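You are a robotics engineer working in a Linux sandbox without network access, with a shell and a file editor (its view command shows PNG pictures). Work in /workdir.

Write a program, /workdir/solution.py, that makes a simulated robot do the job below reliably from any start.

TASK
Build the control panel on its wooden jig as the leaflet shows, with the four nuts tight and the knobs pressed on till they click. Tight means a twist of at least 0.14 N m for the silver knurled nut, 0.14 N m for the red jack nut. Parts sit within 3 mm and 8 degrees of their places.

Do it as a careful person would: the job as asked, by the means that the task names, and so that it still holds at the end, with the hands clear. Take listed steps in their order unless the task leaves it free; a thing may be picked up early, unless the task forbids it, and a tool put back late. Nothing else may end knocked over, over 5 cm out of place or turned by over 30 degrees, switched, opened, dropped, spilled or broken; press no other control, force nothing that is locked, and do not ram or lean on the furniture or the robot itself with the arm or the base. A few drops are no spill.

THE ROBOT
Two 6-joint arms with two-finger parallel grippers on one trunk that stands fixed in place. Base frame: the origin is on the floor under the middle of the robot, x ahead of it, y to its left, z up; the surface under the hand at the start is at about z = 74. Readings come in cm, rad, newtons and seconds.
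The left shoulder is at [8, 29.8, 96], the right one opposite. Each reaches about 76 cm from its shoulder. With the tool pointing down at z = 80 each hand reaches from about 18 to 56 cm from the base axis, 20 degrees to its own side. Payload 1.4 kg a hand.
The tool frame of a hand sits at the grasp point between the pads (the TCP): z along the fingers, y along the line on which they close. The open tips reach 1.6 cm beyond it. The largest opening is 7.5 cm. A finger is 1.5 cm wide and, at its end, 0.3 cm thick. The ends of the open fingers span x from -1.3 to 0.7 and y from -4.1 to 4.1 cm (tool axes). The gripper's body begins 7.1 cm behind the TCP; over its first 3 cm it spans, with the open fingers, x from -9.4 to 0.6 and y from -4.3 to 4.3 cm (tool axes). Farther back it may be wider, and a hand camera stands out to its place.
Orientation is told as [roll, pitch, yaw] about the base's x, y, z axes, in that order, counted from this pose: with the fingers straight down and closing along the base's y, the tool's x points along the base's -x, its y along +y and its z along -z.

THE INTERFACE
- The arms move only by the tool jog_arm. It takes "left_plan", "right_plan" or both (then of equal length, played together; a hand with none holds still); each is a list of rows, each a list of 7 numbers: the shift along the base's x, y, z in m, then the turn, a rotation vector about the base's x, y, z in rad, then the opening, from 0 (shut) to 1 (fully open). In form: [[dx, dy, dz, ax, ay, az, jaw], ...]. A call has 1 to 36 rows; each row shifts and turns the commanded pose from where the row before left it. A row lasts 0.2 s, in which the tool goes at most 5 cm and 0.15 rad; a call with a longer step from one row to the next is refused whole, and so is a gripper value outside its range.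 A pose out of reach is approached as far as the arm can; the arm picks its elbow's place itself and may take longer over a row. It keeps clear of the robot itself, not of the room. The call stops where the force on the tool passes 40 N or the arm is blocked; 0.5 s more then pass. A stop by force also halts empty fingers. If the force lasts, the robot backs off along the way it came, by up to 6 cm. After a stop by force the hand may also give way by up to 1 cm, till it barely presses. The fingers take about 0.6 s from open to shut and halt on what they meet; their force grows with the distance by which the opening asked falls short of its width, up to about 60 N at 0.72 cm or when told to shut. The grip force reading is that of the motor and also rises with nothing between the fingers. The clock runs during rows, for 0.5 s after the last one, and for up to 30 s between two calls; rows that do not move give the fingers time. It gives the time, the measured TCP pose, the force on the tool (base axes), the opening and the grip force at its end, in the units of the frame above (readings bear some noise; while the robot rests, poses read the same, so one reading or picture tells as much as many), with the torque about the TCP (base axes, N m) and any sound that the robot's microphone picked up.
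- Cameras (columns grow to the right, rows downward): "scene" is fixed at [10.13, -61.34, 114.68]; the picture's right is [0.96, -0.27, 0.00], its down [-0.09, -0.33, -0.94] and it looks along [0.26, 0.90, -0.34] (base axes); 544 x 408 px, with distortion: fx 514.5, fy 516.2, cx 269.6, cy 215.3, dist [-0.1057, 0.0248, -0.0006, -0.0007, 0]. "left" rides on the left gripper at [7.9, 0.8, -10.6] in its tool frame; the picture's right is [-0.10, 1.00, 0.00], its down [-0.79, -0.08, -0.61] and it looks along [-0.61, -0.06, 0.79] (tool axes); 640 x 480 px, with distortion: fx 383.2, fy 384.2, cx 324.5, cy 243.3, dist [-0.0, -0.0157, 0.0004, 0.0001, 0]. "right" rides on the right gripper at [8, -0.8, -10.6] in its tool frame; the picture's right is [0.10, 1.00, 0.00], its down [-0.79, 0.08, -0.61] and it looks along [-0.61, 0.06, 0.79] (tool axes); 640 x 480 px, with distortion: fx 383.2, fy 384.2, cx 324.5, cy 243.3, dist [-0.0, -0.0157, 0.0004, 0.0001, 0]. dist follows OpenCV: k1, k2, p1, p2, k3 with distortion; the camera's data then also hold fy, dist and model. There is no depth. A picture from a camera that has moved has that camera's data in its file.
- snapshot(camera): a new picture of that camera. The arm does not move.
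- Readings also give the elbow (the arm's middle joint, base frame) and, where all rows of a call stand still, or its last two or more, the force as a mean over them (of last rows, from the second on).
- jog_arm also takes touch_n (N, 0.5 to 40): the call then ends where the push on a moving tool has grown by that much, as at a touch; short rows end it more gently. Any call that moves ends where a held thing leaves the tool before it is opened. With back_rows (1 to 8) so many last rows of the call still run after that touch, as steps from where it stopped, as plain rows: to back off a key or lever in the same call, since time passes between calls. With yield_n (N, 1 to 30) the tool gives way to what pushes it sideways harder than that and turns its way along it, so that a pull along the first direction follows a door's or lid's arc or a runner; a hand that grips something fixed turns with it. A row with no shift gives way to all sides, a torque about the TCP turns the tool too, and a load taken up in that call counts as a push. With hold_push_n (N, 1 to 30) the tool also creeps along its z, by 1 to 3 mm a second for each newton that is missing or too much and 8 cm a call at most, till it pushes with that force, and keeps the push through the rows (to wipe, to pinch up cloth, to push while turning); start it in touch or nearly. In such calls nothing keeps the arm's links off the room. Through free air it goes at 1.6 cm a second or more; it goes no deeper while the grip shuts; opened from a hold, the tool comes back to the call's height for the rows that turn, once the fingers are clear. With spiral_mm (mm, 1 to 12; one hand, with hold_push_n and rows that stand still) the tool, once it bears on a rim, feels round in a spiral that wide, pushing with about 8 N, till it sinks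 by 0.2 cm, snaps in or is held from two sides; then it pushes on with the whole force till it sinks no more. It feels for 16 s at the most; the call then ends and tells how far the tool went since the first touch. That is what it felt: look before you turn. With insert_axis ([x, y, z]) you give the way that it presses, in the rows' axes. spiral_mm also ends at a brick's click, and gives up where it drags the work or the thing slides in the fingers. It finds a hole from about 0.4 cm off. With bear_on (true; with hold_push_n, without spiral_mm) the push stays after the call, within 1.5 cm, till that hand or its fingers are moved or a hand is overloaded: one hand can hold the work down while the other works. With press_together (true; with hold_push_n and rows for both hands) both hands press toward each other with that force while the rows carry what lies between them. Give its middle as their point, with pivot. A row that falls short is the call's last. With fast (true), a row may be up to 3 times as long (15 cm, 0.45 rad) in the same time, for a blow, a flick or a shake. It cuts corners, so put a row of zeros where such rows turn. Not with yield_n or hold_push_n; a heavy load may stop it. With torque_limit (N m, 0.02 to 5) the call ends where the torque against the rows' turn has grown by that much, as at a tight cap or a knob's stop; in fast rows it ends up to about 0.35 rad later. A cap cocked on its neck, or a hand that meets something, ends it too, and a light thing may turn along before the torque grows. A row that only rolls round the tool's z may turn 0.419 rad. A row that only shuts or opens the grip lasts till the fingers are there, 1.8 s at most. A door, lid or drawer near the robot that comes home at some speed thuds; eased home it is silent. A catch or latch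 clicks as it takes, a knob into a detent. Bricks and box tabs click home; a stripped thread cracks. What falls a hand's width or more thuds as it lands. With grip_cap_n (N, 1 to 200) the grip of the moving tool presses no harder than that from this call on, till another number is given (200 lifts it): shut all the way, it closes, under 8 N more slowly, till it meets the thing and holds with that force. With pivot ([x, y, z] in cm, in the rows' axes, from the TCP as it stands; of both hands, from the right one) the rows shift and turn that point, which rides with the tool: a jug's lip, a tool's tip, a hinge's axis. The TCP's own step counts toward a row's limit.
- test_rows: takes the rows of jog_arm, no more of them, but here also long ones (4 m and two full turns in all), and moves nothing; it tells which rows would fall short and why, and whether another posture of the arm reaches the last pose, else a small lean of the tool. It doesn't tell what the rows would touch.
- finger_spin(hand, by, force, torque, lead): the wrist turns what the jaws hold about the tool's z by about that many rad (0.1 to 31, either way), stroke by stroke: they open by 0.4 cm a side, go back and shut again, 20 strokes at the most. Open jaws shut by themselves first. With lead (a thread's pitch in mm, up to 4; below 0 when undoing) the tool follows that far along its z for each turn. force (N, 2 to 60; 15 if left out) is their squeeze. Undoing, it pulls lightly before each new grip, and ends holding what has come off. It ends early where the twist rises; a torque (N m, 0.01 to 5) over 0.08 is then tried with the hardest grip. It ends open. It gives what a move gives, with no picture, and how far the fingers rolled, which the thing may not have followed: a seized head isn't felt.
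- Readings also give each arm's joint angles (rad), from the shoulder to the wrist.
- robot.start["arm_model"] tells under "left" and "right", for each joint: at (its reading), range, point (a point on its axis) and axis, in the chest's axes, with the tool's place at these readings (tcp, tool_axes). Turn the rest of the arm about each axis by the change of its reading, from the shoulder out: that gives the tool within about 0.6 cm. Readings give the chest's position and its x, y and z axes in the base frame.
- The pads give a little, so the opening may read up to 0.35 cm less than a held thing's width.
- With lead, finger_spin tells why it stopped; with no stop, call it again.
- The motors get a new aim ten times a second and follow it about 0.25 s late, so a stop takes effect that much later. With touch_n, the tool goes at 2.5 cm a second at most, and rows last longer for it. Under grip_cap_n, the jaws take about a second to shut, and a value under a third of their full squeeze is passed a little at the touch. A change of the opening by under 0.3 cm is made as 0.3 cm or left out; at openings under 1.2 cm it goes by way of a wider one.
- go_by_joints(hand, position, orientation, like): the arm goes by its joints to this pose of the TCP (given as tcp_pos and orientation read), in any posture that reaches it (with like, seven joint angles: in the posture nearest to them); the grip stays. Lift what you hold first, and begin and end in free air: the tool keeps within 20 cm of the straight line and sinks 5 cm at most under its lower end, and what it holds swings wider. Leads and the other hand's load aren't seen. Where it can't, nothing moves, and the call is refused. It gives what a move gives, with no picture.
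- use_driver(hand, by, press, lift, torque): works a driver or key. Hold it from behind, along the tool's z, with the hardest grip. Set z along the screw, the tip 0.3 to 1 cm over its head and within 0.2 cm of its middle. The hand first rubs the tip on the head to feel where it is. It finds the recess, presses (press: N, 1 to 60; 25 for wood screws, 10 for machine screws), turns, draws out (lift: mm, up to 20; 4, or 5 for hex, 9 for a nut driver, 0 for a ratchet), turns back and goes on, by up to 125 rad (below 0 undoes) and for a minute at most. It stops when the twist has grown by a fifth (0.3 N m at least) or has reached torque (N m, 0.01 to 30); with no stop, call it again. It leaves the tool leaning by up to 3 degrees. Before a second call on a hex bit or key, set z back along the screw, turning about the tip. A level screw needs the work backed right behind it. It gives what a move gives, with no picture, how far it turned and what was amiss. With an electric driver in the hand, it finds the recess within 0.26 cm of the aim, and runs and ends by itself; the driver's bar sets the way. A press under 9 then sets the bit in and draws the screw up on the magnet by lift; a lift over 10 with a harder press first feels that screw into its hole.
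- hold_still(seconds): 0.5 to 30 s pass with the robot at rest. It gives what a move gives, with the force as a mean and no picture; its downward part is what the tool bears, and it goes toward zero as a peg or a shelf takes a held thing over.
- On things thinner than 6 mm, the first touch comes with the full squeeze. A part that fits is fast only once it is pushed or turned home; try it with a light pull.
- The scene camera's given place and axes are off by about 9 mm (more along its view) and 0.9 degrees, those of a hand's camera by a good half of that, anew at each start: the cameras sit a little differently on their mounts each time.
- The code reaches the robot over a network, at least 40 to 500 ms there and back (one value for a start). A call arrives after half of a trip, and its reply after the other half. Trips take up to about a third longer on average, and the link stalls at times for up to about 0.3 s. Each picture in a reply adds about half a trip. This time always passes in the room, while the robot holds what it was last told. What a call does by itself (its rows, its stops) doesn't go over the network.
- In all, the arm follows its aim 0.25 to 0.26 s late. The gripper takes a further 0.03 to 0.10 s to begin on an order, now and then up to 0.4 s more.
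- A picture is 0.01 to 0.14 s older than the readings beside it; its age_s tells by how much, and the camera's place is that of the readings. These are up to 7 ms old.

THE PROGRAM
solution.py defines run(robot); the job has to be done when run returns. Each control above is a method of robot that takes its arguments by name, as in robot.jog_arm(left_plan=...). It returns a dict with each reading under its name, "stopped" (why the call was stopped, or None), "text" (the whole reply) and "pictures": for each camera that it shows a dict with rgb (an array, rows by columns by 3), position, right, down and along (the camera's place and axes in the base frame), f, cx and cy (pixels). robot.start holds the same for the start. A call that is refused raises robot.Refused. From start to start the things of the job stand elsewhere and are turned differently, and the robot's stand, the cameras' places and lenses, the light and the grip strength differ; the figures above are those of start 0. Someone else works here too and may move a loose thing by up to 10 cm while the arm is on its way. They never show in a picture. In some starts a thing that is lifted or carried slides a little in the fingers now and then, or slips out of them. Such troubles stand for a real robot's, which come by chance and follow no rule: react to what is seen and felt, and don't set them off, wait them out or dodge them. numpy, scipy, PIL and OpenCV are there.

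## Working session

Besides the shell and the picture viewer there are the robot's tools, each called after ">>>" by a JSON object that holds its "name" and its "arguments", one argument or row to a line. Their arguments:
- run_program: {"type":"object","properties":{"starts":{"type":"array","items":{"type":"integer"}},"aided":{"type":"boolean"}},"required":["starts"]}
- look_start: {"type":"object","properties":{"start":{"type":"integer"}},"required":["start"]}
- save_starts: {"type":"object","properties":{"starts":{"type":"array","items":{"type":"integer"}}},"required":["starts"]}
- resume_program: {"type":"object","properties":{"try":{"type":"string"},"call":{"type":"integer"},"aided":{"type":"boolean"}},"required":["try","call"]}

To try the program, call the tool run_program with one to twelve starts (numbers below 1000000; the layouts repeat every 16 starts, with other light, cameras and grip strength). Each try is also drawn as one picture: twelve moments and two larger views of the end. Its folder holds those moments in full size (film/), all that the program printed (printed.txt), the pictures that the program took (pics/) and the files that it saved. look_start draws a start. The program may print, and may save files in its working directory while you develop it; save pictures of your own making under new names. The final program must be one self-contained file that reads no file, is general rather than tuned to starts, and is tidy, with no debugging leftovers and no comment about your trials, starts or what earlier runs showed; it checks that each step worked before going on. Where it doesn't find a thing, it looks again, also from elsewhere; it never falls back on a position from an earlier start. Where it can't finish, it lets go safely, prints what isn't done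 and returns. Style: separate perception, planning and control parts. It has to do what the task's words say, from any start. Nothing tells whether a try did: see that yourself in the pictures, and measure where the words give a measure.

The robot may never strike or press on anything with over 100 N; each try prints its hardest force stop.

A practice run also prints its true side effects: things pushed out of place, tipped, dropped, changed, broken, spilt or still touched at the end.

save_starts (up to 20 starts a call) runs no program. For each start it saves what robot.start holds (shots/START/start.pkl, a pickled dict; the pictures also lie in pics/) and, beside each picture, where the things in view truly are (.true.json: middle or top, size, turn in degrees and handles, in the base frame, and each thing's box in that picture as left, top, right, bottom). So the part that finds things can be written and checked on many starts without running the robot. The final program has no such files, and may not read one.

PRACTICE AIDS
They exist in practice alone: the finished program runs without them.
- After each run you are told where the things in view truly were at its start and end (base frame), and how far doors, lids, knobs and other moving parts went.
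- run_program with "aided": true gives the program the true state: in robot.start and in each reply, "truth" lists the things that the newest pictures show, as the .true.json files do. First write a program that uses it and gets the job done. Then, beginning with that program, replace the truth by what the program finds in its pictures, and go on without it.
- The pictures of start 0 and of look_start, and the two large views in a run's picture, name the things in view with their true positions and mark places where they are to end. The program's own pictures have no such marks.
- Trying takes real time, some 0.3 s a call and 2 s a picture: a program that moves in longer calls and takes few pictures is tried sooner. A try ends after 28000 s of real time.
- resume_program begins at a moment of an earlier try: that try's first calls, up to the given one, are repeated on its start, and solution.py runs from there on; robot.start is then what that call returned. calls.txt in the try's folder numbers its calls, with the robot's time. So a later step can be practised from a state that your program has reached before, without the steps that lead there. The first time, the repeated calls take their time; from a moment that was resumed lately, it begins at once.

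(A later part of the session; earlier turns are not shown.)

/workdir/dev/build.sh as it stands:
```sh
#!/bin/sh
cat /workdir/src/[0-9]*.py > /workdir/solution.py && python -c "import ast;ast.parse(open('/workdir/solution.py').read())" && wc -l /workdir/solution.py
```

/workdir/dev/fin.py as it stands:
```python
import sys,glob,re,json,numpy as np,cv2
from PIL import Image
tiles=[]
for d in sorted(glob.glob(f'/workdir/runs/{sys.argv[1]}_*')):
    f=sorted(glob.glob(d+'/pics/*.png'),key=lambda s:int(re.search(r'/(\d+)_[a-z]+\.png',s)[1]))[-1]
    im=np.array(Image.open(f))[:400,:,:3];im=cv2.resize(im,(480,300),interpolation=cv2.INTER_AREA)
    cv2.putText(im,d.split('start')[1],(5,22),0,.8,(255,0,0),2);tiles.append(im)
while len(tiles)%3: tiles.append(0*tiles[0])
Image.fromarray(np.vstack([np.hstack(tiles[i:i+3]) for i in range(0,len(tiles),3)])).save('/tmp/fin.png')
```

```bash
cd /workdir && cat runs/070_start623/log.txt | cut -c1-130; dev/build.sh && cp solution.py dev/built_071.py && awk 'length>120' solution.py | wc -l && python dev/unused.py; grep -n "open(\|truth\|pickle\|/workdir" solution.py; diff dev/built_062.py solution.py | grep -c '^[<>]'
```

```text
[197] STEP 4 cpu 0
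[197] relay plate (-14.3 6.7 -1.5) left cost 2.7 yaw 11 tilt -24 out(0.0 0.0 4.5)
[199]  again 0.82 (-0.07 0.04 0.03) jig 0 err(-0.1 -0.0 0.0)1
[201]  down (-0.02 -0.02 -0.05) F(-0 1 3) M0.02 o4.16
[202]  shut F(-0 1 4) M0.04 o3.32
[204]  held 0.77/0.00 (-0.02 0.01 -0.02)(0 -1 -0) jig 0 (0.00 0.00 0.00) err(-0.2 0.0 -0.0)1
[206]  held 0.96/0.00 (-0.01 -0.00 -0.01)(0 -0 0) jig 0 (0.00 0.00 0.00) err(-0.2 -0.1 0.0)-0
[207] STOP stopped in row 2 (left hand): the held thing left the tool; the commanded pose is now the measured one
[207] MISHAP stopped in row 2 (left hand): the held thing left the tool; the commanded pose is now the measured one
[216]  seated 0.90 (0.03 -0.02 0.19)(0 -0 -0) jig 1 err(-0.1 -0.0 0.2)-0
[216]  seated 0.88 (0.04 0.00 0.03)(0 0 0) jig 1 err(-0.0 0.0 0.0)0
[216]  seated 0.88 (0.03 -0.00 0.04)(1 0 0) jig 1 err(-0.1 -0.0 0.0)0
[216]  seated 0.87 (0.04 -0.03 0.17)(0 -1 -0) jig 1 err(-0.0 -0.0 0.2)-0
[216]  seated 0.83 (0.05 -0.09 0.13)(0 0 -1) jig 1 err(-0.0 -0.1 0.1)-1
[216]  seated 0.84 (0.06 -0.04 0.00)(1 0 0) jig 1 err(-0.0 -0.0 0.0)0
[216]  seated 0.86 (0.04 0.01 -0.07)(1 1 0) jig 1 err(-0.0 0.0 -0.1)0
[216]  seated 0.77 (0.06 -0.03 0.13)(0 -0 -0) jig 1 err(-0.0 -0.0 0.1)-0
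[216]  seated 0.86 (0.01 -0.05 0.12)(-0 0 0) jig 1 err(-0.1 -0.1 0.1)0
[216]  seated 0.89 (-0.01 0.04 0.15)(0 -0 -0) jig 1 err(0.0 0.1 0.2)-0
[216]  seated 0.90 (0.06 -0.07 0.35)(-0 -1 -0) jig 1 err(0.1 0.0 0.4)-0
[216]  seated 0.88 (-0.04 -0.06 0.13)(0 -0 -0) jig 1 err(-0.0 0.0 0.2)-0
[219]  seated 0.24 (-0.00 0.01 0.49)(-1 0 -0) jig 1 err(-2.2 -16.2 3.8)-60
[222]  seated 0.20 (0.00 0.02 0.09)(2 0 0) jig 1 err(-2.2 -16.2 3.4)-60
[224]  seated 0.24 (0.03 0.01 0.71)(-2 -1 -1) jig 1 err(-2.2 -16.2 4.0)-61
[250] survey pla(3 16) sil(-6 -5) sil(-6 5) red(7 5) sil(2 -18) kno(-1 -13) kno(9 -9) kno(11 -16) missing
[250] pick plate (3.1 16.1 -2.3) left cost 1.3 yaw -30 tilt 0 out(0.0 0.0 4.5)
[252]  again 0.99 (-0.00 -0.02 0.05) jig 1 err(-0.0 -0.1 0.0)-0
[256]  down (0.03 -0.00 -0.04) F(-0 -0 1) M0.02 o4.81
[257]  shut F(-1 0 2) M-0.02 o3.51
[259]  held 0.92/0.00 (-0.01 0.09 0.02)(-0 1 0) jig 1 (0.06 0.05 -0.03) err(0.0 -0.0 -0.0)-0
[262]  held 0.78/0.00 (0.01 0.02 -0.02)(-0 -1 -0) jig 0 (0.00 0.00 0.00) err(0.1 0.0 0.0)-0
[267]   load z2.50 (0.01 0.08 0.14)(-0 -0 0) F(1 0 -0) M-0.04 o3.51
[269]  held 0.77/0.00 (-0.01 -0.01 -0.00)(0 -1 -0) jig 1 (-0.01 0.01 -0.04) err(-0.0 0.1 -0.0)0
[274]   load z0.92 (0.00 -0.00 0.09)(0 -0 -0) F(-1 1 -0) M0.01 o3.51
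[277]  seated 0.90 (-0.01 -0.00 0.05)(0 0 -0) jig 1 err(-0.0 -0.0 0.0)-0
[277] STEP 5 cpu 22
2547 /workdir/solution.py
0
undefined set()
62
```

>>> {"name": "run_program", "arguments": {
  "starts": [2000,2001,2002,2003,2004,2005,2006,2007],
  "aided": false
}}

```text
start 2000: the program ran to its end; ended at 1949 s after 745 calls; force stops 0; side effects: none; picture: runs/071_start2000/film.png
truly, at the start (base frame, cm): large volume potentiometer middle [27.7, 30.6, 75.8], turned -83.0 degrees; large volume potentiometer middle [32.5, 23.9, 75.8], turned -105.0 degrees; blue tone potentiometer middle [38.5, 29.6, 75.8], turned 72.0 degrees; black jack socket middle [41.3, 18.3, 75.0], turned 94.0 degrees; tapered control panel middle [25.3, 2.1, 74.8], turned -86.0 degrees; silver knurled nut middle [44.9, 7.7, 74.4], turned -10.0 degrees; silver knurled nut middle [32.4, -7.6, 74.4], turned -179.0 degrees; silver knurled nut middle [19.3, -3.0, 74.4], turned 29.0 degrees; red jack nut middle [42.7, -10.7, 74.4], turned -179.0 degrees; black skirted knob middle [44.6, 12.7, 74.9], turned 166.0 degrees; black skirted knob middle [23.5, 23.9, 74.9], turned -32.0 degrees; black skirted knob middle [47.7, 26.2, 74.9], turned -9.0 degrees; steel pole piece middle [27.0, -18.0, 75.8], turned -90.0 degrees; steel pole piece middle [31.0, -18.0, 75.8], turned -90.0 degrees; steel pole piece middle [35.0, -18.0, 75.8], turned -90.0 degrees; steel pole piece middle [39.0, -18.0, 75.8], turned -90.0 degrees
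truly, at the end (base frame, cm): large volume potentiometer middle [33.4, 12.2, 77.7], turned -92.0 degrees; blue tone potentiometer middle [33.4, 7.8, 77.7], turned -92.0 degrees; black jack socket middle [33.4, 3.4, 76.9], turned -93.0 degrees; tapered control panel middle [34.0, 10.0, 77.4], turned -89.0 degrees; silver knurled nut middle [33.9, 16.6, 77.9], turned 17.0 degrees; silver knurled nut middle [34.0, 12.2, 77.9], turned -145.0 degrees; silver knurled nut middle [34.0, 7.8, 77.9], turned -135.0 degrees; red jack nut middle [34.0, 3.4, 77.9], turned 149.0 degrees; black skirted knob middle [34.0, 7.8, 79.4], turned 156.0 degrees; black skirted knob middle [33.9, 16.6, 79.4], turned 17.0 degrees; black skirted knob middle [34.0, 12.2, 79.4], turned 41.0 degrees; green pickup base middle [21.3, -35.5, 76.2], turned -90.0 degrees; grey bar magnet middle [27.5, -51.5, 74.4], turned -90.0 degrees; grey bar magnet middle [22.5, -51.5, 74.4], turned -90.0 degrees; wound coil middle [34.0, -52.0, 74.7], turned -90.0 degrees; short spreader middle [36.0, 55.8, 76.4], turned 0.0 degrees
Mishap: stopped in row 8 (right hand): the held thing left the tool; the commanded pose is now the measured one
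The control panel is built.

start 2001: the program ran to its end; ended at 1299 s after 655 calls; force stops 0; side effects: none; picture: runs/071_start2001/film.png
truly, at the start (base frame, cm): large volume potentiometer middle [28.6, 19.2, 75.8], turned -40.0 degrees; large volume potentiometer middle [47.6, 23.7, 75.8], turned 153.0 degrees; blue tone potentiometer middle [45.4, 4.2, 75.8], turned 82.0 degrees; black jack socket middle [48.5, 17.4, 75.0], turned 115.0 degrees; tapered control panel middle [27.1, 2.8, 75.1], turned -91.0 degrees; silver knurled nut middle [38.4, -9.8, 74.4], turned -130.0 degrees; silver knurled nut middle [43.5, -10.1, 74.4], turned 166.0 degrees; silver knurled nut middle [49.4, -16.4, 74.4], turned 10.0 degrees; red jack nut middle [52.6, 2.4, 74.4], turned 45.0 degrees; black skirted knob middle [47.2, -2.0, 74.9], turned 159.0 degrees; black skirted knob middle [41.2, 22.4, 74.9], turned -114.0 degrees; black skirted knob middle [50.1, 10.8, 74.9], turned 34.0 degrees; steel pole piece middle [32.0, -23.0, 75.8], turned -90.0 degrees; steel pole piece middle [36.0, -23.0, 75.8], turned -90.0 degrees; steel pole piece middle [32.0, -27.0, 75.8], turned -90.0 degrees; steel pole piece middle [40.0, -23.0, 75.8], turned -90.0 degrees
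truly, at the end (base frame, cm): large volume potentiometer middle [38.4, 7.2, 77.7], turned -93.0 degrees; blue tone potentiometer middle [38.4, 2.8, 77.7], turned -93.0 degrees; black jack socket middle [38.3, -1.6, 76.9], turned -93.0 degrees; tapered control panel middle [39.0, 4.9, 77.4], turned -90.0 degrees; silver knurled nut middle [39.0, 2.8, 77.9], turned 4.0 degrees; red jack nut middle [39.0, -1.6, 77.9], turned 27.0 degrees; black skirted knob middle [38.9, 11.6, 79.4], turned -92.0 degrees; black skirted knob middle [39.0, 7.2, 79.4], turned -135.0 degrees; black skirted knob middle [39.0, 2.8, 79.4], turned 24.0 degrees; green pickup base middle [26.3, -40.5, 76.2], turned -90.0 degrees; steel pole piece middle [32.0, -27.0, 75.8], turned -90.0 degrees; steel pole piece middle [36.0, -27.0, 75.8], turned -90.0 degrees; grey bar magnet middle [27.5, -56.5, 74.4], turned -90.0 degrees; grey bar magnet middle [32.5, -56.5, 74.4], turned -90.0 degrees; steel pole piece middle [40.0, -27.0, 75.8], turned -90.0 degrees; steel pole piece middle [32.0, -23.0, 75.8], turned -90.0 degrees
The control panel is built.

start 2002: the program ran to its end; ended at 1590 s after 702 calls; force stops 0; side effects: none; picture: runs/071_start2002/film.png
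truly, at the start (base frame, cm): large volume potentiometer middle [54.8, 13.9, 75.8], turned 125.0 degrees; large volume potentiometer middle [39.3, 18.8, 75.8], turned 161.0 degrees; blue tone potentiometer middle [49.4, 23.4, 75.8], turned -155.0 degrees; black jack socket middle [49.1, 13.2, 75.0], turned -8.0 degrees; tapered control panel middle [32.0, 5.0, 75.1], turned -90.0 degrees; silver knurled nut middle [26.6, -4.0, 74.4], turned -92.0 degrees; silver knurled nut middle [48.7, -10.1, 74.4], turned -16.0 degrees; silver knurled nut middle [47.2, 18.6, 74.4], turned -70.0 degrees; red jack nut middle [37.9, 5.5, 74.4], turned 40.0 degrees; black skirted knob middle [52.3, -0.6, 74.9], turned 54.0 degrees; black skirted knob middle [32.7, 17.3, 74.9], turned -179.0 degrees; black skirted knob middle [57.6, 6.3, 74.9], turned -93.0 degrees; steel pole piece middle [37.0, -23.0, 75.8], turned -90.0 degrees; steel pole piece middle [41.0, -23.0, 75.8], turned -90.0 degrees; steel pole piece middle [37.0, -27.0, 75.8], turned -90.0 degrees; steel pole piece middle [41.0, -27.0, 75.8], turned -90.0 degrees
truly, at the end (base frame, cm): large volume potentiometer middle [43.4, 7.2, 77.7], turned -92.0 degrees; large volume potentiometer middle [43.3, 11.6, 77.7], turned -92.0 degrees; blue tone potentiometer middle [43.4, 2.8, 77.7], turned -93.0 degrees; black jack socket middle [43.3, -1.6, 76.9], turned -92.0 degrees; tapered control panel middle [44.0, 4.9, 77.4], turned -90.0 degrees; silver knurled nut middle [44.0, 2.7, 77.9], turned -30.0 degrees; silver knurled nut middle [44.0, 7.1, 77.9], turned 8.0 degrees; silver knurled nut middle [43.9, 11.6, 77.9], turned -64.0 degrees; red jack nut middle [44.0, -1.6, 77.9], turned -68.0 degrees; black skirted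 knob middle [44.0, 2.7, 79.4], turned 64.0 degrees; black skirted knob middle [43.9, 11.6, 79.4], turned -179.0 degrees; black skirted knob middle [44.0, 7.1, 79.4], turned -77.0 degrees; green pickup base middle [31.3, -40.5, 76.2], turned -90.0 degrees; grey bar magnet middle [32.5, -56.5, 74.4], turned -90.0 degrees; steel pole piece middle [37.0, -27.0, 75.8], turned -90.0 degrees; grey bar magnet middle [37.5, -56.5, 74.4], turned -90.0 degrees
The control panel is built.

start 2003: the program ran to its end; ended at 1405 s after 696 calls; force stops 0; side effects: none; picture: runs/071_start2003/film.png
truly, at the start (base frame, cm): large volume potentiometer middle [52.7, 6.1, 75.8], turned 16.0 degrees; large volume potentiometer middle [33.6, 7.1, 75.8], turned -55.0 degrees; blue tone potentiometer middle [58.9, -7.8, 75.8], turned 53.0 degrees; black jack socket middle [47.4, -23.5, 75.0], turned -172.0 degrees; tapered control panel middle [35.9, -14.7, 74.7], turned -85.0 degrees; silver knurled nut middle [28.7, 0.8, 74.4], turned -7.0 degrees; silver knurled nut middle [27.8, -22.6, 74.4], turned 11.0 degrees; silver knurled nut middle [52.3, -6.4, 74.4], turned -44.0 degrees; red jack nut middle [33.8, -1.7, 74.4], turned -20.0 degrees; black skirted knob middle [51.3, -1.2, 74.9], turned -22.0 degrees; black skirted knob middle [28.1, -27.9, 74.9], turned -126.0 degrees; black skirted knob middle [47.7, -30.2, 74.9], turned -158.0 degrees; steel pole piece middle [37.0, -38.0, 75.8], turned -90.0 degrees; steel pole piece middle [41.0, -38.0, 75.8], turned -90.0 degrees; steel pole piece middle [37.0, -42.0, 75.8], turned -90.0 degrees; steel pole piece middle [45.0, -38.0, 75.8], turned -90.0 degrees
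truly, at the end (base frame, cm): large volume potentiometer middle [43.4, -7.8, 77.7], turned -91.0 degrees; large volume potentiometer middle [43.4, -3.4, 77.7], turned -92.0 degrees; blue tone potentiometer middle [43.4, -12.2, 77.7], turned -93.0 degrees; black jack socket middle [43.4, -16.6, 76.9], turned -93.0 degrees; tapered control panel middle [44.0, -10.1, 77.4], turned -89.0 degrees; silver knurled nut middle [44.0, -7.8, 77.9], turned -2.0 degrees; silver knurled nut middle [44.0, -12.2, 77.9], turned 61.0 degrees; red jack nut middle [44.0, -16.6, 77.9], turned -39.0 degrees; black skirted knob middle [44.0, -12.2, 79.4], turned -32.0 degrees; black skirted knob middle [44.0, -3.4, 79.4], turned 154.0 degrees; black skirted knob middle [44.0, -7.8, 79.4], turned -128.0 degrees; steel pole piece middle [37.0, -42.0, 75.8], turned -90.0 degrees; steel pole piece middle [37.0, -38.0, 75.8], turned -90.0 degrees; steel pole piece middle [41.0, -42.0, 75.8], turned -90.0 degrees; steel pole piece middle [41.0, -38.0, 75.8], turned -90.0 degrees; green pickup base middle [31.3, -55.5, 76.2], turned -90.0 degrees
The control panel is built.

start 2004: the program ran to its end; ended at 1505 s after 689 calls; force stops 0; side effects: none; picture: runs/071_start2004/film.png
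truly, at the start (base frame, cm): large volume potentiometer middle [54.8, 8.5, 75.8], turned 37.0 degrees; large volume potentiometer middle [53.0, -2.3, 75.8], turned 115.0 degrees; blue tone potentiometer middle [26.1, 12.2, 75.8], turned 53.0 degrees; black jack socket middle [46.3, 8.0, 75.0], turned 94.0 degrees; tapered control panel middle [27.0, -5.0, 75.1], turned -90.0 degrees; silver knurled nut middle [26.7, -29.3, 74.4], turned -9.0 degrees; silver knurled nut middle [37.4, 8.3, 74.4], turned 117.0 degrees; silver knurled nut middle [33.0, -13.0, 74.4], turned 170.0 degrees; red jack nut middle [26.3, -17.1, 74.4], turned 23.0 degrees; black skirted knob middle [48.4, -12.2, 74.9], turned -22.0 degrees; black skirted knob middle [45.6, -17.7, 74.9], turned -170.0 degrees; black skirted knob middle [32.7, -4.6, 74.9], turned 137.0 degrees; steel pole piece middle [32.0, -33.0, 75.8], turned -90.0 degrees; steel pole piece middle [36.0, -33.0, 75.8], turned -90.0 degrees; steel pole piece middle [40.0, -33.0, 75.8], turned -90.0 degrees; steel pole piece middle [32.0, -37.0, 75.8], turned -90.0 degrees
truly, at the end (base frame, cm): large volume potentiometer middle [38.4, 1.6, 77.7], turned -92.0 degrees; large volume potentiometer middle [38.4, -2.8, 77.7], turned -91.0 degrees; blue tone potentiometer middle [38.5, -7.2, 77.7], turned -93.0 degrees; black jack socket middle [38.4, -11.6, 76.9], turned -93.0 degrees; tapered control panel middle [39.0, -5.0, 77.4], turned -90.0 degrees; silver knurled nut middle [39.0, 1.6, 77.9], turned 112.0 degrees; silver knurled nut middle [39.0, -7.2, 77.9], turned 117.0 degrees; red jack nut middle [39.1, -11.6, 77.9], turned -40.0 degrees; black skirted knob middle [39.0, -2.8, 79.4], turned -1.0 degrees; black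 skirted knob middle [39.0, 1.6, 79.4], turned -150.0 degrees; black skirted knob middle [39.0, -7.2, 79.4], turned 168.0 degrees; steel pole piece middle [32.0, -37.0, 75.8], turned -90.0 degrees; green pickup base middle [26.3, -50.5, 76.2], turned -90.0 degrees; steel pole piece middle [32.0, -33.0, 75.8], turned -90.0 degrees; steel pole piece middle [36.0, -37.0, 75.8], turned -90.0 degrees; short spreader middle [41.0, 40.8, 76.4], turned 0.0 degrees
The control panel is built.

start 2005: the program ran to its end; ended at 1346 s after 703 calls; force stops 0; side effects: none; picture: runs/071_start2005/film.png
truly, at the start (base frame, cm): large volume potentiometer middle [35.4, 12.0, 75.8], turned -135.0 degrees; large volume potentiometer middle [41.3, 16.1, 75.8], turned -159.0 degrees; blue tone potentiometer middle [26.7, 7.1, 75.8], turned -108.0 degrees; black jack socket middle [59.4, 14.6, 75.0], turned -7.0 degrees; tapered control panel middle [33.1, -7.6, 74.9], turned -53.0 degrees; silver knurled nut middle [47.8, 13.1, 74.4], turned -67.0 degrees; silver knurled nut middle [32.2, -19.7, 74.4], turned -158.0 degrees; silver knurled nut middle [54.7, -0.3, 74.4], turned -131.0 degrees; red jack nut middle [47.8, -23.2, 74.4], turned -165.0 degrees; black skirted knob middle [37.0, 5.3, 74.9], turned -119.0 degrees; black skirted knob middle [56.2, -7.1, 74.9], turned 107.0 degrees; black skirted knob middle [48.8, 4.2, 74.9], turned -2.0 degrees; steel pole piece middle [37.0, -28.0, 75.8], turned -90.0 degrees; steel pole piece middle [41.0, -28.0, 75.8], turned -90.0 degrees; steel pole piece middle [37.0, -32.0, 75.8], turned -90.0 degrees; steel pole piece middle [45.0, -28.0, 75.8], turned -90.0 degrees
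truly, at the end (base frame, cm): large volume potentiometer middle [43.4, 6.6, 77.7], turned -92.0 degrees; large volume potentiometer middle [43.4, 2.2, 77.7], turned -92.0 degrees; blue tone potentiometer middle [43.4, -2.2, 77.7], turned -92.0 degrees; black jack socket middle [43.3, -6.6, 76.9], turned -93.0 degrees; tapered control panel middle [44.0, -0.1, 77.4], turned -90.0 degrees; silver knurled nut middle [44.0, 2.1, 77.9], turned -136.0 degrees; silver knurled nut middle [44.0, -2.3, 77.9], turned -127.0 degrees; red jack nut middle [44.0, -6.7, 77.9], turned -154.0 degrees; black skirted knob middle [44.0, 2.1, 79.4], turned -150.0 degrees; black skirted knob middle [44.0, 6.6, 79.4], turned 127.0 degrees; black skirted knob middle [44.0, -2.3, 79.4], turned -42.0 degrees; green pickup base middle [31.3, -45.5, 76.2], turned -90.0 degrees; steel pole piece middle [37.0, -32.0, 75.8], turned -90.0 degrees; steel pole piece middle [41.0, -32.0, 75.8], turned -90.0 degrees; steel pole piece middle [37.0, -28.0, 75.8], turned -90.0 degrees; short spreader middle [46.0, 45.8, 76.4], turned 0.0 degrees
The control panel is built.

start 2006: the program ran to its end; ended at 2086 s after 906 calls; force stops 0; side effects: none; picture: runs/071_start2006/film.png
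truly, at the start (base frame, cm): large volume potentiometer middle [59.1, 9.5, 75.8], turned 139.0 degrees; large volume potentiometer middle [35.9, 20.3, 75.8], turned -171.0 degrees; blue tone potentiometer middle [60.1, -4.4, 75.8], turned -53.0 degrees; black jack socket middle [48.3, 12.0, 75.0], turned 140.0 degrees; tapered control panel middle [37.0, 0.0, 75.1], turned -90.0 degrees; silver knurled nut middle [42.0, -9.6, 74.4], turned -102.0 degrees; silver knurled nut middle [33.1, -4.0, 74.4], turned 34.0 degrees; silver knurled nut middle [41.5, -21.7, 74.4], turned -137.0 degrees; red jack nut middle [53.5, 8.6, 74.4], turned -150.0 degrees; black skirted knob middle [54.3, -4.3, 74.9], turned -75.0 degrees; black skirted knob middle [40.8, -14.9, 74.9], turned 73.0 degrees; black skirted knob middle [56.4, -13.5, 74.9], turned -35.0 degrees; steel pole piece middle [42.0, -28.0, 75.8], turned -90.0 degrees; steel pole piece middle [46.0, -28.0, 75.8], turned -90.0 degrees; steel pole piece middle [42.0, -32.0, 75.8], turned -90.0 degrees; steel pole piece middle [50.0, -28.0, 75.8], turned -90.0 degrees
truly, at the end (base frame, cm): large volume potentiometer middle [48.4, 2.2, 77.7], turned -93.0 degrees; large volume potentiometer middle [48.4, 6.6, 77.7], turned -93.0 degrees; blue tone potentiometer middle [48.4, -2.2, 77.7], turned -93.0 degrees; black jack socket middle [48.3, -6.6, 76.9], turned -93.0 degrees; tapered control panel middle [49.0, -0.1, 77.4], turned -90.0 degrees; silver knurled nut middle [49.0, 6.6, 77.9], turned -136.0 degrees; silver knurled nut middle [48.9, 2.2, 77.9], turned 19.0 degrees; silver knurled nut middle [48.9, -2.2, 77.9], turned -109.0 degrees; red jack nut middle [49.0, -6.6, 77.9], turned 145.0 degrees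; black skirted knob middle [48.9, -2.2, 79.4], turned -45.0 degrees; black skirted knob middle [49.0, 6.6, 79.4], turned 93.0 degrees; black skirted knob middle [48.9, 2.2, 79.4], turned -16.0 degrees; green pickup base middle [36.3, -45.5, 76.2], turned -90.0 degrees; steel pole piece middle [42.0, -32.0, 75.8], turned -90.0 degrees; steel pole piece middle [42.0, -28.0, 75.8], turned -90.0 degrees; short spreader middle [51.0, 45.8, 76.4], turned 0.0 degrees
Mishap: the plate isn't at its place
Mishap: the nut isn't on its thread
Mishap: the red nut is no longer where it was
The control panel is built.

start 2007: the program ran to its end; ended at 1442 s after 726 calls; force stops 0; side effects: none; picture: runs/071_start2007/film.png
truly, at the start (base frame, cm): large volume potentiometer middle [55.5, 1.7, 75.8], turned -78.0 degrees; large volume potentiometer middle [33.8, 3.6, 75.8], turned -1.0 degrees; blue tone potentiometer middle [42.6, 4.0, 75.8], turned -148.0 degrees; black jack socket middle [53.2, 6.9, 75.0], turned 156.0 degrees; tapered control panel middle [32.0, -11.7, 74.1], turned -91.0 degrees; silver knurled nut middle [41.4, -22.6, 74.4], turned 117.0 degrees; silver knurled nut middle [50.3, -20.5, 74.4], turned -100.0 degrees; silver knurled nut middle [42.9, -31.1, 74.4], turned 58.0 degrees; red jack nut middle [49.3, -2.0, 74.4], turned 128.0 degrees; black skirted knob middle [34.3, 9.7, 74.9], turned -175.0 degrees; black skirted knob middle [49.3, -27.9, 74.9], turned -122.0 degrees; black skirted knob middle [43.8, -16.3, 74.9], turned 175.0 degrees; steel pole piece middle [32.0, -38.0, 75.8], turned -90.0 degrees; steel pole piece middle [36.0, -38.0, 75.8], turned -90.0 degrees; steel pole piece middle [40.0, -38.0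, 75.8], turned -90.0 degrees; short spreader middle [41.0, 35.8, 76.4], turned 0.0 degrees
truly, at the end (base frame, cm): large volume potentiometer middle [38.5, -7.8, 77.7], turned -91.0 degrees; large volume potentiometer middle [38.4, -3.4, 77.7], turned -92.0 degrees; blue tone potentiometer middle [38.4, -12.2, 77.7], turned -91.0 degrees; black jack socket middle [38.3, -16.6, 76.9], turned -93.0 degrees; tapered control panel middle [39.0, -10.1, 77.4], turned -90.0 degrees; silver knurled nut middle [39.0, -7.8, 77.9], turned -160.0 degrees; silver knurled nut middle [39.0, -12.2, 77.9], turned 109.0 degrees; red jack nut middle [39.0, -16.6, 77.9], turned 9.0 degrees; black skirted knob middle [39.0, -3.4, 79.4], turned -86.0 degrees; black skirted knob middle [39.0, -7.8, 79.4], turned -102.0 degrees; black skirted knob middle [39.0, -12.2, 79.4], turned -165.0 degrees; steel pole piece middle [32.0, -42.0, 75.8], turned -90.0 degrees; steel pole piece middle [32.0, -38.0, 75.8], turned -90.0 degrees; steel pole piece middle [36.0, -42.0, 75.8], turned -90.0 degrees; steel pole piece middle [36.0, -38.0, 75.8], turned -90.0 degrees; steel pole piece middle [40.0, -42.0, 75.8], turned -90.0 degrees
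The control panel is built.
```

>>> {"name": "run_program", "arguments": {
  "starts": [2008,2009,2010,2011,2012,2013,2014,2015],
  "aided": false
}}

```text
start 2008: the program ran to its end; ended at 1567 s after 732 calls; force stops 0; side effects: none; picture: runs/072_start2008/film.png
truly, at the start (base frame, cm): large volume potentiometer middle [43.5, 8.6, 75.8], turned 128.0 degrees; large volume potentiometer middle [51.1, 0.6, 75.8], turned -91.0 degrees; blue tone potentiometer middle [51.4, -8.5, 75.8], turned 172.0 degrees; black jack socket middle [35.6, 3.1, 75.0], turned -85.0 degrees; tapered control panel middle [28.5, -9.0, 74.8], turned -82.0 degrees; silver knurled nut middle [39.7, -20.5, 74.4], turned -70.0 degrees; silver knurled nut middle [56.8, -20.6, 74.4], turned 145.0 degrees; silver knurled nut middle [32.1, -31.2, 74.4], turned 98.0 degrees; red jack nut middle [35.6, -14.0, 74.4], turned 154.0 degrees; black skirted knob middle [37.8, -8.2, 74.9], turned -171.0 degrees; black skirted knob middle [57.3, -13.9, 74.9], turned 172.0 degrees; black skirted knob middle [48.0, -27.3, 74.9], turned 163.0 degrees; steel pole piece middle [37.0, -33.0, 75.8], turned -90.0 degrees; steel pole piece middle [41.0, -33.0, 75.8], turned -90.0 degrees; steel pole piece middle [37.0, -37.0, 75.8], turned -90.0 degrees; steel pole piece middle [45.0, -33.0, 75.8], turned -90.0 degrees
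truly, at the end (base frame, cm): large volume potentiometer middle [43.4, 1.6, 77.7], turned -92.0 degrees; large volume potentiometer middle [43.4, -2.8, 77.7], turned -92.0 degrees; blue tone potentiometer middle [43.4, -7.2, 77.7], turned -92.0 degrees; black jack socket middle [43.4, -11.6, 76.9], turned -93.0 degrees; tapered control panel middle [44.0, -5.1, 77.4], turned -89.0 degrees; silver knurled nut middle [44.0, 1.6, 77.9], turned -44.0 degrees; silver knurled nut middle [44.0, -7.2, 77.9], turned 151.0 degrees; red jack nut middle [44.1, -11.7, 77.9], turned 164.0 degrees; black skirted knob middle [44.0, -7.2, 79.4], turned -140.0 degrees; black skirted knob middle [44.0, -2.8, 79.4], turned -166.0 degrees; green pickup base middle [31.3, -50.5, 76.2], turned -90.0 degrees; steel pole piece middle [37.0, -37.0, 75.8], turned -90.0 degrees; steel pole piece middle [37.0, -33.0, 75.8], turned -90.0 degrees; steel pole piece middle [41.0, -37.0, 75.8], turned -90.0 degrees; steel pole piece middle [41.0, -33.0, 75.8], turned -90.0 degrees; short spreader middle [46.0, 40.8, 76.4], turned 0.0 degrees
Mishap: the volume potentiometer is no longer where it was
The control panel is built.

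start 2009: the program ran to its end; ended at 1416 s after 695 calls; force stops 0; side effects: none; picture: runs/072_start2009/film.png
truly, at the start (base frame, cm): large volume potentiometer middle [50.8, -2.0, 75.8], turned -89.0 degrees; large volume potentiometer middle [40.4, 12.7, 75.8], turned 138.0 degrees; blue tone potentiometer middle [28.2, 14.3, 75.8], turned 147.0 degrees; black jack socket middle [45.5, 9.3, 75.0], turned -20.0 degrees; tapered control panel middle [27.2, -1.5, 75.1], turned -92.0 degrees; silver knurled nut middle [38.9, -20.2, 74.4], turned 52.0 degrees; silver knurled nut middle [22.3, -25.6, 74.4], turned 153.0 degrees; silver knurled nut middle [44.0, -1.5, 74.4], turned -7.0 degrees; red jack nut middle [34.1, -16.5, 74.4], turned -115.0 degrees; black skirted knob middle [52.8, 4.8, 74.9], turned 130.0 degrees; black skirted knob middle [45.2, -25.7, 74.9], turned -68.0 degrees; black skirted knob middle [44.2, -17.2, 74.9], turned -105.0 degrees; steel pole piece middle [32.0, -33.0, 75.8], turned -90.0 degrees; steel pole piece middle [36.0, -33.0, 75.8], turned -90.0 degrees; steel pole piece middle [40.0, -33.0, 75.8], turned -90.0 degrees; steel pole piece middle [44.0, -33.0, 75.8], turned -90.0 degrees
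truly, at the end (base frame, cm): large volume potentiometer middle [38.4, -2.8, 77.7], turned -92.0 degrees; large volume potentiometer middle [38.4, 1.6, 77.7], turned -92.0 degrees; blue tone potentiometer middle [38.4, -7.2, 77.7], turned -93.0 degrees; black jack socket middle [38.4, -11.6, 76.9], turned -93.0 degrees; tapered control panel middle [39.0, -5.1, 77.4], turned -89.0 degrees; silver knurled nut middle [39.0, 1.6, 77.9], turned 98.0 degrees; silver knurled nut middle [39.0, -7.3, 77.9], turned 105.0 degrees; silver knurled nut middle [39.0, -2.8, 77.9], turned 50.0 degrees; red jack nut middle [39.0, -11.7, 77.9], turned 5.0 degrees; black skirted knob middle [39.0, -2.8, 79.4], turned 110.0 degrees; black skirted knob middle [39.0, 1.6, 79.4], turned -27.0 degrees; black skirted knob middle [39.0, -7.3, 79.4], turned -105.0 degrees; steel pole piece middle [32.0, -37.0, 75.8], turned -90.0 degrees; green pickup base middle [26.3, -50.5, 76.2], turned -90.0 degrees; steel pole piece middle [32.0, -33.0, 75.8], turned -90.0 degrees; steel pole piece middle [36.0, -37.0, 75.8], turned -90.0 degrees
Mishap: the volume potentiometer is no longer where it was
The control panel is built.

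start 2010: the program ran to its end; ended at 1312 s after 660 calls; force stops 0; side effects: none; picture: runs/072_start2010/film.png
truly, at the start (base frame, cm): large volume potentiometer middle [44.6, 15.1, 75.8], turned -34.0 degrees; large volume potentiometer middle [55.8, 25.8, 75.8], turned 110.0 degrees; blue tone potentiometer middle [53.2, 17.9, 75.8], turned -6.0 degrees; black jack socket middle [41.8, 25.0, 75.0], turned 50.0 degrees; tapered control panel middle [27.0, 10.0, 75.1], turned -90.0 degrees; silver knurled nut middle [43.4, -3.0, 74.4], turned 57.0 degrees; silver knurled nut middle [43.9, 6.5, 74.4], turned -2.0 degrees; silver knurled nut middle [28.2, -6.7, 74.4], turned -105.0 degrees; red jack nut middle [22.6, 24.0, 74.4], turned -167.0 degrees; black skirted knob middle [23.8, -2.3, 74.9], turned -163.0 degrees; black skirted knob middle [41.8, -8.2, 74.9], turned 113.0 degrees; black skirted knob middle [50.0, -10.7, 74.9], turned 132.0 degrees; green pickup base middle [26.3, -35.5, 76.2], turned -90.0 degrees; grey bar magnet middle [27.5, -51.5, 74.4], turned -90.0 degrees; grey bar magnet middle [32.5, -51.5, 74.4], turned -90.0 degrees; wound coil middle [39.0, -52.0, 74.7], turned -90.0 degrees
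truly, at the end (base frame, cm): large volume potentiometer middle [38.4, 16.6, 77.7], turned -92.0 degrees; large volume potentiometer middle [38.4, 12.2, 77.7], turned -92.0 degrees; blue tone potentiometer middle [38.4, 7.8, 77.7], turned -92.0 degrees; black jack socket middle [38.4, 3.4, 76.9], turned -93.0 degrees; tapered control panel middle [39.0, 10.0, 77.4], turned -89.0 degrees; silver knurled nut middle [39.0, 7.8, 77.9], turned 168.0 degrees; silver knurled nut middle [39.0, 12.2, 77.9], turned -71.0 degrees; red jack nut middle [39.1, 3.4, 77.9], turned 171.0 degrees; black skirted knob middle [38.9, 16.6, 79.4], turned -122.0 degrees; black skirted knob middle [39.0, 7.8, 79.4], turned 22.0 degrees; black skirted knob middle [39.0, 12.2, 79.4], turned 162.0 degrees; green pickup base middle [26.3, -35.5, 76.2], turned -90.0 degrees; grey bar magnet middle [27.5, -51.5, 74.4], turned -90.0 degrees; grey bar magnet middle [32.5, -51.5, 74.4], turned -90.0 degrees; wound coil middle [39.0, -52.0, 74.7], turned -90.0 degrees; short spreader middle [41.0, 55.8, 76.4], turned 0.0 degrees
The control panel is built.

start 2011: the program ran to its end; ended at 1597 s after 731 calls; force stops 0; side effects: none; picture: runs/072_start2011/film.png
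truly, at the start (base frame, cm): large volume potentiometer middle [45.3, 1.7, 75.8], turned -101.0 degrees; large volume potentiometer middle [27.7, 5.2, 75.8], turned 166.0 degrees; blue tone potentiometer middle [35.4, 2.3, 75.8], turned 124.0 degrees; black jack socket middle [37.2, 7.7, 75.0], turned -98.0 degrees; tapered control panel middle [24.6, -10.2, 75.1], turned -94.0 degrees; silver knurled nut middle [42.2, -22.6, 74.4], turned -146.0 degrees; silver knurled nut middle [41.5, -12.4, 74.4], turned -39.0 degrees; silver knurled nut middle [17.1, 5.5, 74.4], turned -143.0 degrees; red jack nut middle [25.5, -16.9, 74.4], turned 146.0 degrees; black skirted knob middle [34.3, -28.6, 74.9], turned 142.0 degrees; black skirted knob middle [24.0, -24.6, 74.9], turned -109.0 degrees; black skirted knob middle [44.1, -32.5, 74.9], turned -117.0 degrees; steel pole piece middle [31.0, -38.0, 75.8], turned -90.0 degrees; steel pole piece middle [35.0, -38.0, 75.8], turned -90.0 degrees; steel pole piece middle [27.0, -38.0, 75.8], turned -90.0 degrees; steel pole piece middle [39.0, -38.0, 75.8], turned -90.0 degrees
truly, at the end (base frame, cm): large volume potentiometer middle [33.3, -3.4, 77.7], turned -91.0 degrees; blue tone potentiometer middle [33.4, -12.2, 77.7], turned -92.0 degrees; black jack socket middle [33.3, -16.6, 76.9], turned -92.0 degrees; tapered control panel middle [33.9, -10.0, 77.4], turned -90.0 degrees; silver knurled nut middle [33.9, -3.5, 77.9], turned -111.0 degrees; silver knurled nut middle [34.0, -12.3, 77.9], turned -109.0 degrees; red jack nut middle [34.0, -16.6, 77.9], turned 66.0 degrees; black skirted knob middle [34.0, -12.3, 79.4], turned 163.0 degrees; black skirted knob middle [33.9, -3.5, 79.4], turned -139.0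 degrees; steel pole piece middle [27.0, -42.0, 75.8], turned -90.0 degrees; steel pole piece middle [27.0, -38.0, 75.8], turned -90.0 degrees; steel pole piece middle [31.0, -42.0, 75.8], turned -90.0 degrees; steel pole piece middle [31.0, -38.0, 75.8], turned -90.0 degrees; steel pole piece middle [35.0, -42.0, 75.8], turned -90.0 degrees; short spreader middle [36.0, 35.8, 76.4], turned 0.0 degrees; steel pole piece middle [35.0, -38.0, 75.8], turned -90.0 degrees
Mishap: no red nut is to be seen
The control panel is built.

start 2012: the program ran to its end; ended at 1313 s after 654 calls; force stops 0; side effects: none; picture: runs/072_start2012/film.png
truly, at the start (base frame, cm): large volume potentiometer middle [32.9, 25.6, 75.8], turned 37.0 degrees; large volume potentiometer middle [29.6, -7.9, 75.8], turned -144.0 degrees; blue tone potentiometer middle [52.7, 24.7, 75.8], turned -151.0 degrees; black jack socket middle [43.1, 29.0, 75.0], turned -117.0 degrees; tapered control panel middle [26.5, 11.6, 75.1], turned -93.0 degrees; silver knurled nut middle [46.8, 6.1, 74.4], turned 118.0 degrees; silver knurled nut middle [32.0, 11.9, 74.4], turned -133.0 degrees; silver knurled nut middle [40.7, -9.7, 74.4], turned -107.0 degrees; red jack nut middle [44.2, 17.4, 74.4], turned -18.0 degrees; black skirted knob middle [50.7, 13.2, 74.9], turned 84.0 degrees; black skirted knob middle [37.9, -5.1, 74.9], turned 154.0 degrees; black skirted knob middle [27.1, 27.7, 74.9], turned 20.0 degrees; steel pole piece middle [32.0, -18.0, 75.8], turned -90.0 degrees; steel pole piece middle [36.0, -18.0, 75.8], turned -90.0 degrees; steel pole piece middle [40.0, -18.0, 75.8], turned -90.0 degrees; steel pole piece middle [32.0, -22.0, 75.8], turned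 -90.0 degrees
truly, at the end (base frame, cm): large volume potentiometer middle [38.4, 12.2, 77.7], turned -92.0 degrees; blue tone potentiometer middle [38.4, 7.8, 77.7], turned -93.0 degrees; black jack socket middle [38.4, 3.4, 76.9], turned -93.0 degrees; tapered control panel middle [39.0, 10.0, 77.4], turned -90.0 degrees; red jack nut middle [39.1, 3.4, 77.9], turned -50.0 degrees; black skirted knob middle [39.0, 7.8, 79.4], turned 164.0 degrees; black skirted knob middle [39.0, 12.2, 79.4], turned -86.0 degrees; black skirted knob middle [39.0, 16.6, 79.4], turned 51.0 degrees; green pickup base middle [26.3, -35.5, 76.2], turned -90.0 degrees; grey bar magnet middle [27.5, -51.5, 74.4], turned -90.0 degrees; grey bar magnet middle [32.5, -51.5, 74.4], turned -90.0 degrees; wound coil middle [39.0, -52.0, 74.7], turned -90.0 degrees; steel pole piece middle [32.0, -22.0, 75.8], turned -90.0 degrees; steel pole piece middle [36.0, -22.0, 75.8], turned -90.0 degrees; wound coil middle [45.0, -52.0, 74.7], turned -90.0 degrees; red pickup cover middle [49.0, -35.5, 75.4], turned -90.0 degrees
The control panel is built.

start 2013: the program ran to its end; ended at 1549 s after 768 calls; force stops 0; side effects: none; picture: runs/072_start2013/film.png
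truly, at the start (base frame, cm): large volume potentiometer middle [33.1, 21.5, 75.8], turned 35.0 degrees; large volume potentiometer middle [54.9, 4.4, 75.8], turned -112.0 degrees; blue tone potentiometer middle [59.7, -1.2, 75.8], turned 114.0 degrees; black jack socket middle [63.5, 10.5, 75.0], turned 139.0 degrees; tapered control panel middle [36.1, 6.5, 75.1], turned -94.0 degrees; silver knurled nut middle [43.0, 3.9, 74.4], turned -21.0 degrees; silver knurled nut middle [49.2, -14.2, 74.4], turned -3.0 degrees; silver knurled nut middle [45.1, -8.2, 74.4], turned 15.0 degrees; red jack nut middle [55.8, 13.5, 74.4], turned 47.0 degrees; black skirted knob middle [52.5, 18.5, 74.9], turned 94.0 degrees; black skirted knob middle [52.7, 23.5, 74.9], turned 26.0 degrees; black skirted knob middle [62.9, -10.3, 74.9], turned 72.0 degrees; steel pole piece middle [42.0, -23.0, 75.8], turned -90.0 degrees; steel pole piece middle [42.0, -27.0, 75.8], turned -90.0 degrees; steel pole piece middle [46.0, -23.0, 75.8], turned -90.0 degrees; steel pole piece middle [46.0, -27.0, 75.8], turned -90.0 degrees
truly, at the end (base frame, cm): large volume potentiometer middle [48.4, 11.6, 77.7], turned -91.0 degrees; large volume potentiometer middle [48.5, 7.2, 77.7], turned -92.0 degrees; blue tone potentiometer middle [48.5, 2.8, 77.7], turned -93.0 degrees; black jack socket middle [48.4, -1.6, 76.9], turned -93.0 degrees; tapered control panel middle [49.0, 4.9, 77.4], turned -89.0 degrees; silver knurled nut middle [49.0, 2.8, 77.9], turned -46.0 degrees; silver knurled nut middle [49.0, 7.2, 77.9], turned 16.0 degrees; silver knurled nut middle [48.9, 11.6, 77.9], turned 72.0 degrees; red jack nut middle [49.1, -1.6, 77.9], turned 22.0 degrees; black skirted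 knob middle [49.0, 7.2, 79.4], turned 88.0 degrees; black skirted knob middle [48.9, 11.6, 79.4], turned 6.0 degrees; black skirted knob middle [49.0, 2.8, 79.4], turned 93.0 degrees; green pickup base middle [36.3, -40.5, 76.2], turned -90.0 degrees; grey bar magnet middle [37.5, -56.5, 74.4], turned -90.0 degrees; steel pole piece middle [42.0, -27.0, 75.8], turned -90.0 degrees; grey bar magnet middle [42.5, -56.5, 74.4], turned -90.0 degrees
Mishap: the knob is no longer where it was
The control panel is built.

start 2014: the program ran to its end; ended at 1491 s after 765 calls; force stops 0; side effects: none; picture: runs/072_start2014/film.png
truly, at the start (base frame, cm): large volume potentiometer middle [46.2, -12.0, 75.8], turned -165.0 degrees; large volume potentiometer middle [46.5, 13.7, 75.8], turned -71.0 degrees; blue tone potentiometer middle [59.0, 12.2, 75.8], turned 49.0 degrees; black jack socket middle [46.3, 20.8, 75.0], turned 140.0 degrees; tapered control panel middle [38.7, 1.9, 75.1], turned -89.0 degrees; silver knurled nut middle [52.9, 7.5, 74.4], turned 141.0 degrees; silver knurled nut middle [30.6, 14.0, 74.4], turned -124.0 degrees; silver knurled nut middle [45.5, -22.4, 74.4], turned 152.0 degrees; red jack nut middle [38.9, -20.9, 74.4], turned 152.0 degrees; black skirted knob middle [59.6, -15.3, 74.9], turned 85.0 degrees; black skirted knob middle [50.9, -18.3, 74.9], turned -12.0 degrees; black skirted knob middle [40.1, 15.2, 74.9], turned -40.0 degrees; green pickup base middle [36.3, -45.5, 76.2], turned -90.0 degrees; grey bar magnet middle [37.5, -61.5, 74.4], turned -90.0 degrees; grey bar magnet middle [42.5, -61.5, 74.4], turned -90.0 degrees; steel pole piece middle [42.0, -28.0, 75.8], turned -90.0 degrees
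truly, at the end (base frame, cm): large volume potentiometer middle [48.4, 2.2, 77.7], turned -92.0 degrees; blue tone potentiometer middle [48.4, -2.2, 77.7], turned -93.0 degrees; black jack socket middle [48.3, -6.6, 76.9], turned -93.0 degrees; tapered control panel middle [49.0, 0.0, 77.4], turned -89.0 degrees; silver knurled nut middle [49.0, -2.3, 77.9], turned 85.0 degrees; silver knurled nut middle [49.0, 2.1, 77.9], turned -164.0 degrees; red jack nut middle [49.0, -6.7, 77.9], turned 165.0 degrees; black skirted knob middle [49.0, 2.1, 79.4], turned 105.0 degrees; black skirted knob middle [49.0, -2.3, 79.4], turned -2.0 degrees; black skirted knob middle [49.0, 6.6, 79.4], turned -141.0 degrees; green pickup base middle [36.3, -45.5, 76.2], turned -90.0 degrees; steel pole piece middle [42.0, -32.0, 75.8], turned -90.0 degrees; steel pole piece middle [42.0, -28.0, 75.8], turned -90.0 degrees; steel pole piece middle [46.0, -32.0, 75.8], turned -90.0 degrees; grey bar magnet middle [37.5, -61.5, 74.4], turned -90.0 degrees; short spreader middle [51.0, 45.8, 76.4], turned 0.0 degrees
Mishap: the jack socket is no longer where it was
The control panel is built.

start 2015: the program ran to its end; ended at 1427 s after 680 calls; force stops 0; side effects: none; picture: runs/072_start2015/film.png
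truly, at the start (base frame, cm): large volume potentiometer middle [26.6, 16.2, 75.8], turned 27.0 degrees; large volume potentiometer middle [34.8, 18.0, 75.8], turned -22.0 degrees; blue tone potentiometer middle [18.9, 24.6, 75.8], turned 140.0 degrees; black jack socket middle [45.4, 13.2, 75.0], turned 140.0 degrees; tapered control panel middle [18.9, 11.7, 74.9], turned -80.0 degrees; silver knurled nut middle [35.0, -13.1, 74.4], turned -174.0 degrees; silver knurled nut middle [27.3, 0.0, 74.4], turned 28.0 degrees; silver knurled nut middle [27.1, 9.8, 74.4], turned 132.0 degrees; red jack nut middle [39.9, 9.7, 74.4], turned 133.0 degrees; black skirted knob middle [44.0, -10.5, 74.9], turned -76.0 degrees; black skirted knob middle [41.7, -3.7, 74.9], turned 47.0 degrees; black skirted knob middle [32.1, -7.7, 74.9], turned -84.0 degrees; steel pole piece middle [27.0, -23.0, 75.8], turned -90.0 degrees; steel pole piece middle [31.0, -23.0, 75.8], turned -90.0 degrees; steel pole piece middle [35.0, -23.0, 75.8], turned -90.0 degrees; steel pole piece middle [27.0, -27.0, 75.8], turned -90.0 degrees
truly, at the end (base frame, cm): large volume potentiometer middle [33.3, 11.6, 77.7], turned -91.0 degrees; large volume potentiometer middle [33.4, 7.2, 77.7], turned -92.0 degrees; blue tone potentiometer middle [33.4, 2.8, 77.7], turned -93.0 degrees; black jack socket middle [33.4, -1.6, 76.9], turned -93.0 degrees; tapered control panel middle [34.0, 4.9, 77.4], turned -89.0 degrees; silver knurled nut middle [34.0, 2.7, 77.9], turned 167.0 degrees; silver knurled nut middle [34.0, 7.2, 77.9], turned -20.0 degrees; red jack nut middle [34.0, -1.7, 77.9], turned 123.0 degrees; black skirted knob middle [34.0, 2.7, 79.4], turned -76.0 degrees; black skirted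 knob middle [34.0, 7.2, 79.4], turned 66.0 degrees; black skirted knob middle [33.9, 11.6, 79.4], turned -43.0 degrees; green pickup base middle [21.3, -40.5, 76.2], turned -90.0 degrees; short spreader middle [36.0, 50.8, 76.4], turned 0.0 degrees; steel pole piece middle [27.0, -27.0, 75.8], turned -90.0 degrees; steel pole piece middle [31.0, -27.0, 75.8], turned -90.0 degrees; grey bar magnet middle [27.5, -56.5, 74.4], turned -90.0 degrees
The control panel is built.
```

```bash
cd /workdir && sed -e 's/{sys.argv\[1\]}_\*/{sys.argv[1]}_*/; s/(480,300)/(400,250)/; s/%3/%4/; s/i+3/i+4/; s/len(tiles),3/len(tiles),4/' dev/fin.py > dev/fin4.py && python dev/fin4.py '07[12]' && cmp solution.py dev/built_071.py && cmp solution.py runs/072_start2015/solution.py && echo SAME; head -3 runs/071_start2006/calls.txt | cut -c1-200; ls runs/071_start2006/pics | tr '\n' ' ' | sed 's/\.png//g; s/[0-9]*_[a-z]*\.json//g' | tr -s ' ' | cut -c1-2600
```

```text
SAME
1 3.6 s jog_arm
2 7.9 s jog_arm
3 10.9 s jog_arm
 000_left 000_right 000_scene 005_left 008_left 010_left 011_left 014_left 016_left 019_left 023_left 026_left 029_left 032_left 035_left 039_right 042_right 044_right 045_right 048_right 050_right 053_right 057_right 061_right 064_right 066_right 069_right 071_right 074_right 076_right 079_right 082_right 084_right 088_left 090_left 093_left 095_left 098_left 100_left 103_left 109_left 113_left 121_left 124_left 131_left 134_left 140_left 147_left 150_left 159_left 163_right 170_right 173_right 182_right 191_right 194_left 200_left 204_left 215_right 222_right 225_right 234_right 237_left 245_left 248_left 255_left 264_left 266_left 268_left 270_left 275_left 277_left 280_right 283_right 286_right 288_right 290_right 292_right 295_right 297_right 299_right 301_right 304_left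 306_left 309_left 311_left 313_left 315_left 317_left 325_left 328_left 335_left 343_left 345_left 353_left 356_left 363_left 374_left 466_left 468_left 475_left 478_left 485_left 496_left 583_left 586_right 594_right 597_right 604_right 614_right 647_right 650_right 653_right 655_right 726_right 728_right 730_right 732_right 734_right 736_right 738_right 741_left 743_left 745_left 747_left 749_left 751_left 754_left 761_left 763_left 771_right 773_right 776_right 779_right 781_right 783_right 785_right 787_right 790_right 792_right 794_right 797_left 799_left 801_left 803_left 805_left 807_left 810_right 816_right 819_right 829_right 889_right 892_left 899_left 902_left 915_left 919_right 926_right 929_right 943_right 945_right 952_right 955_right 969_right 
```

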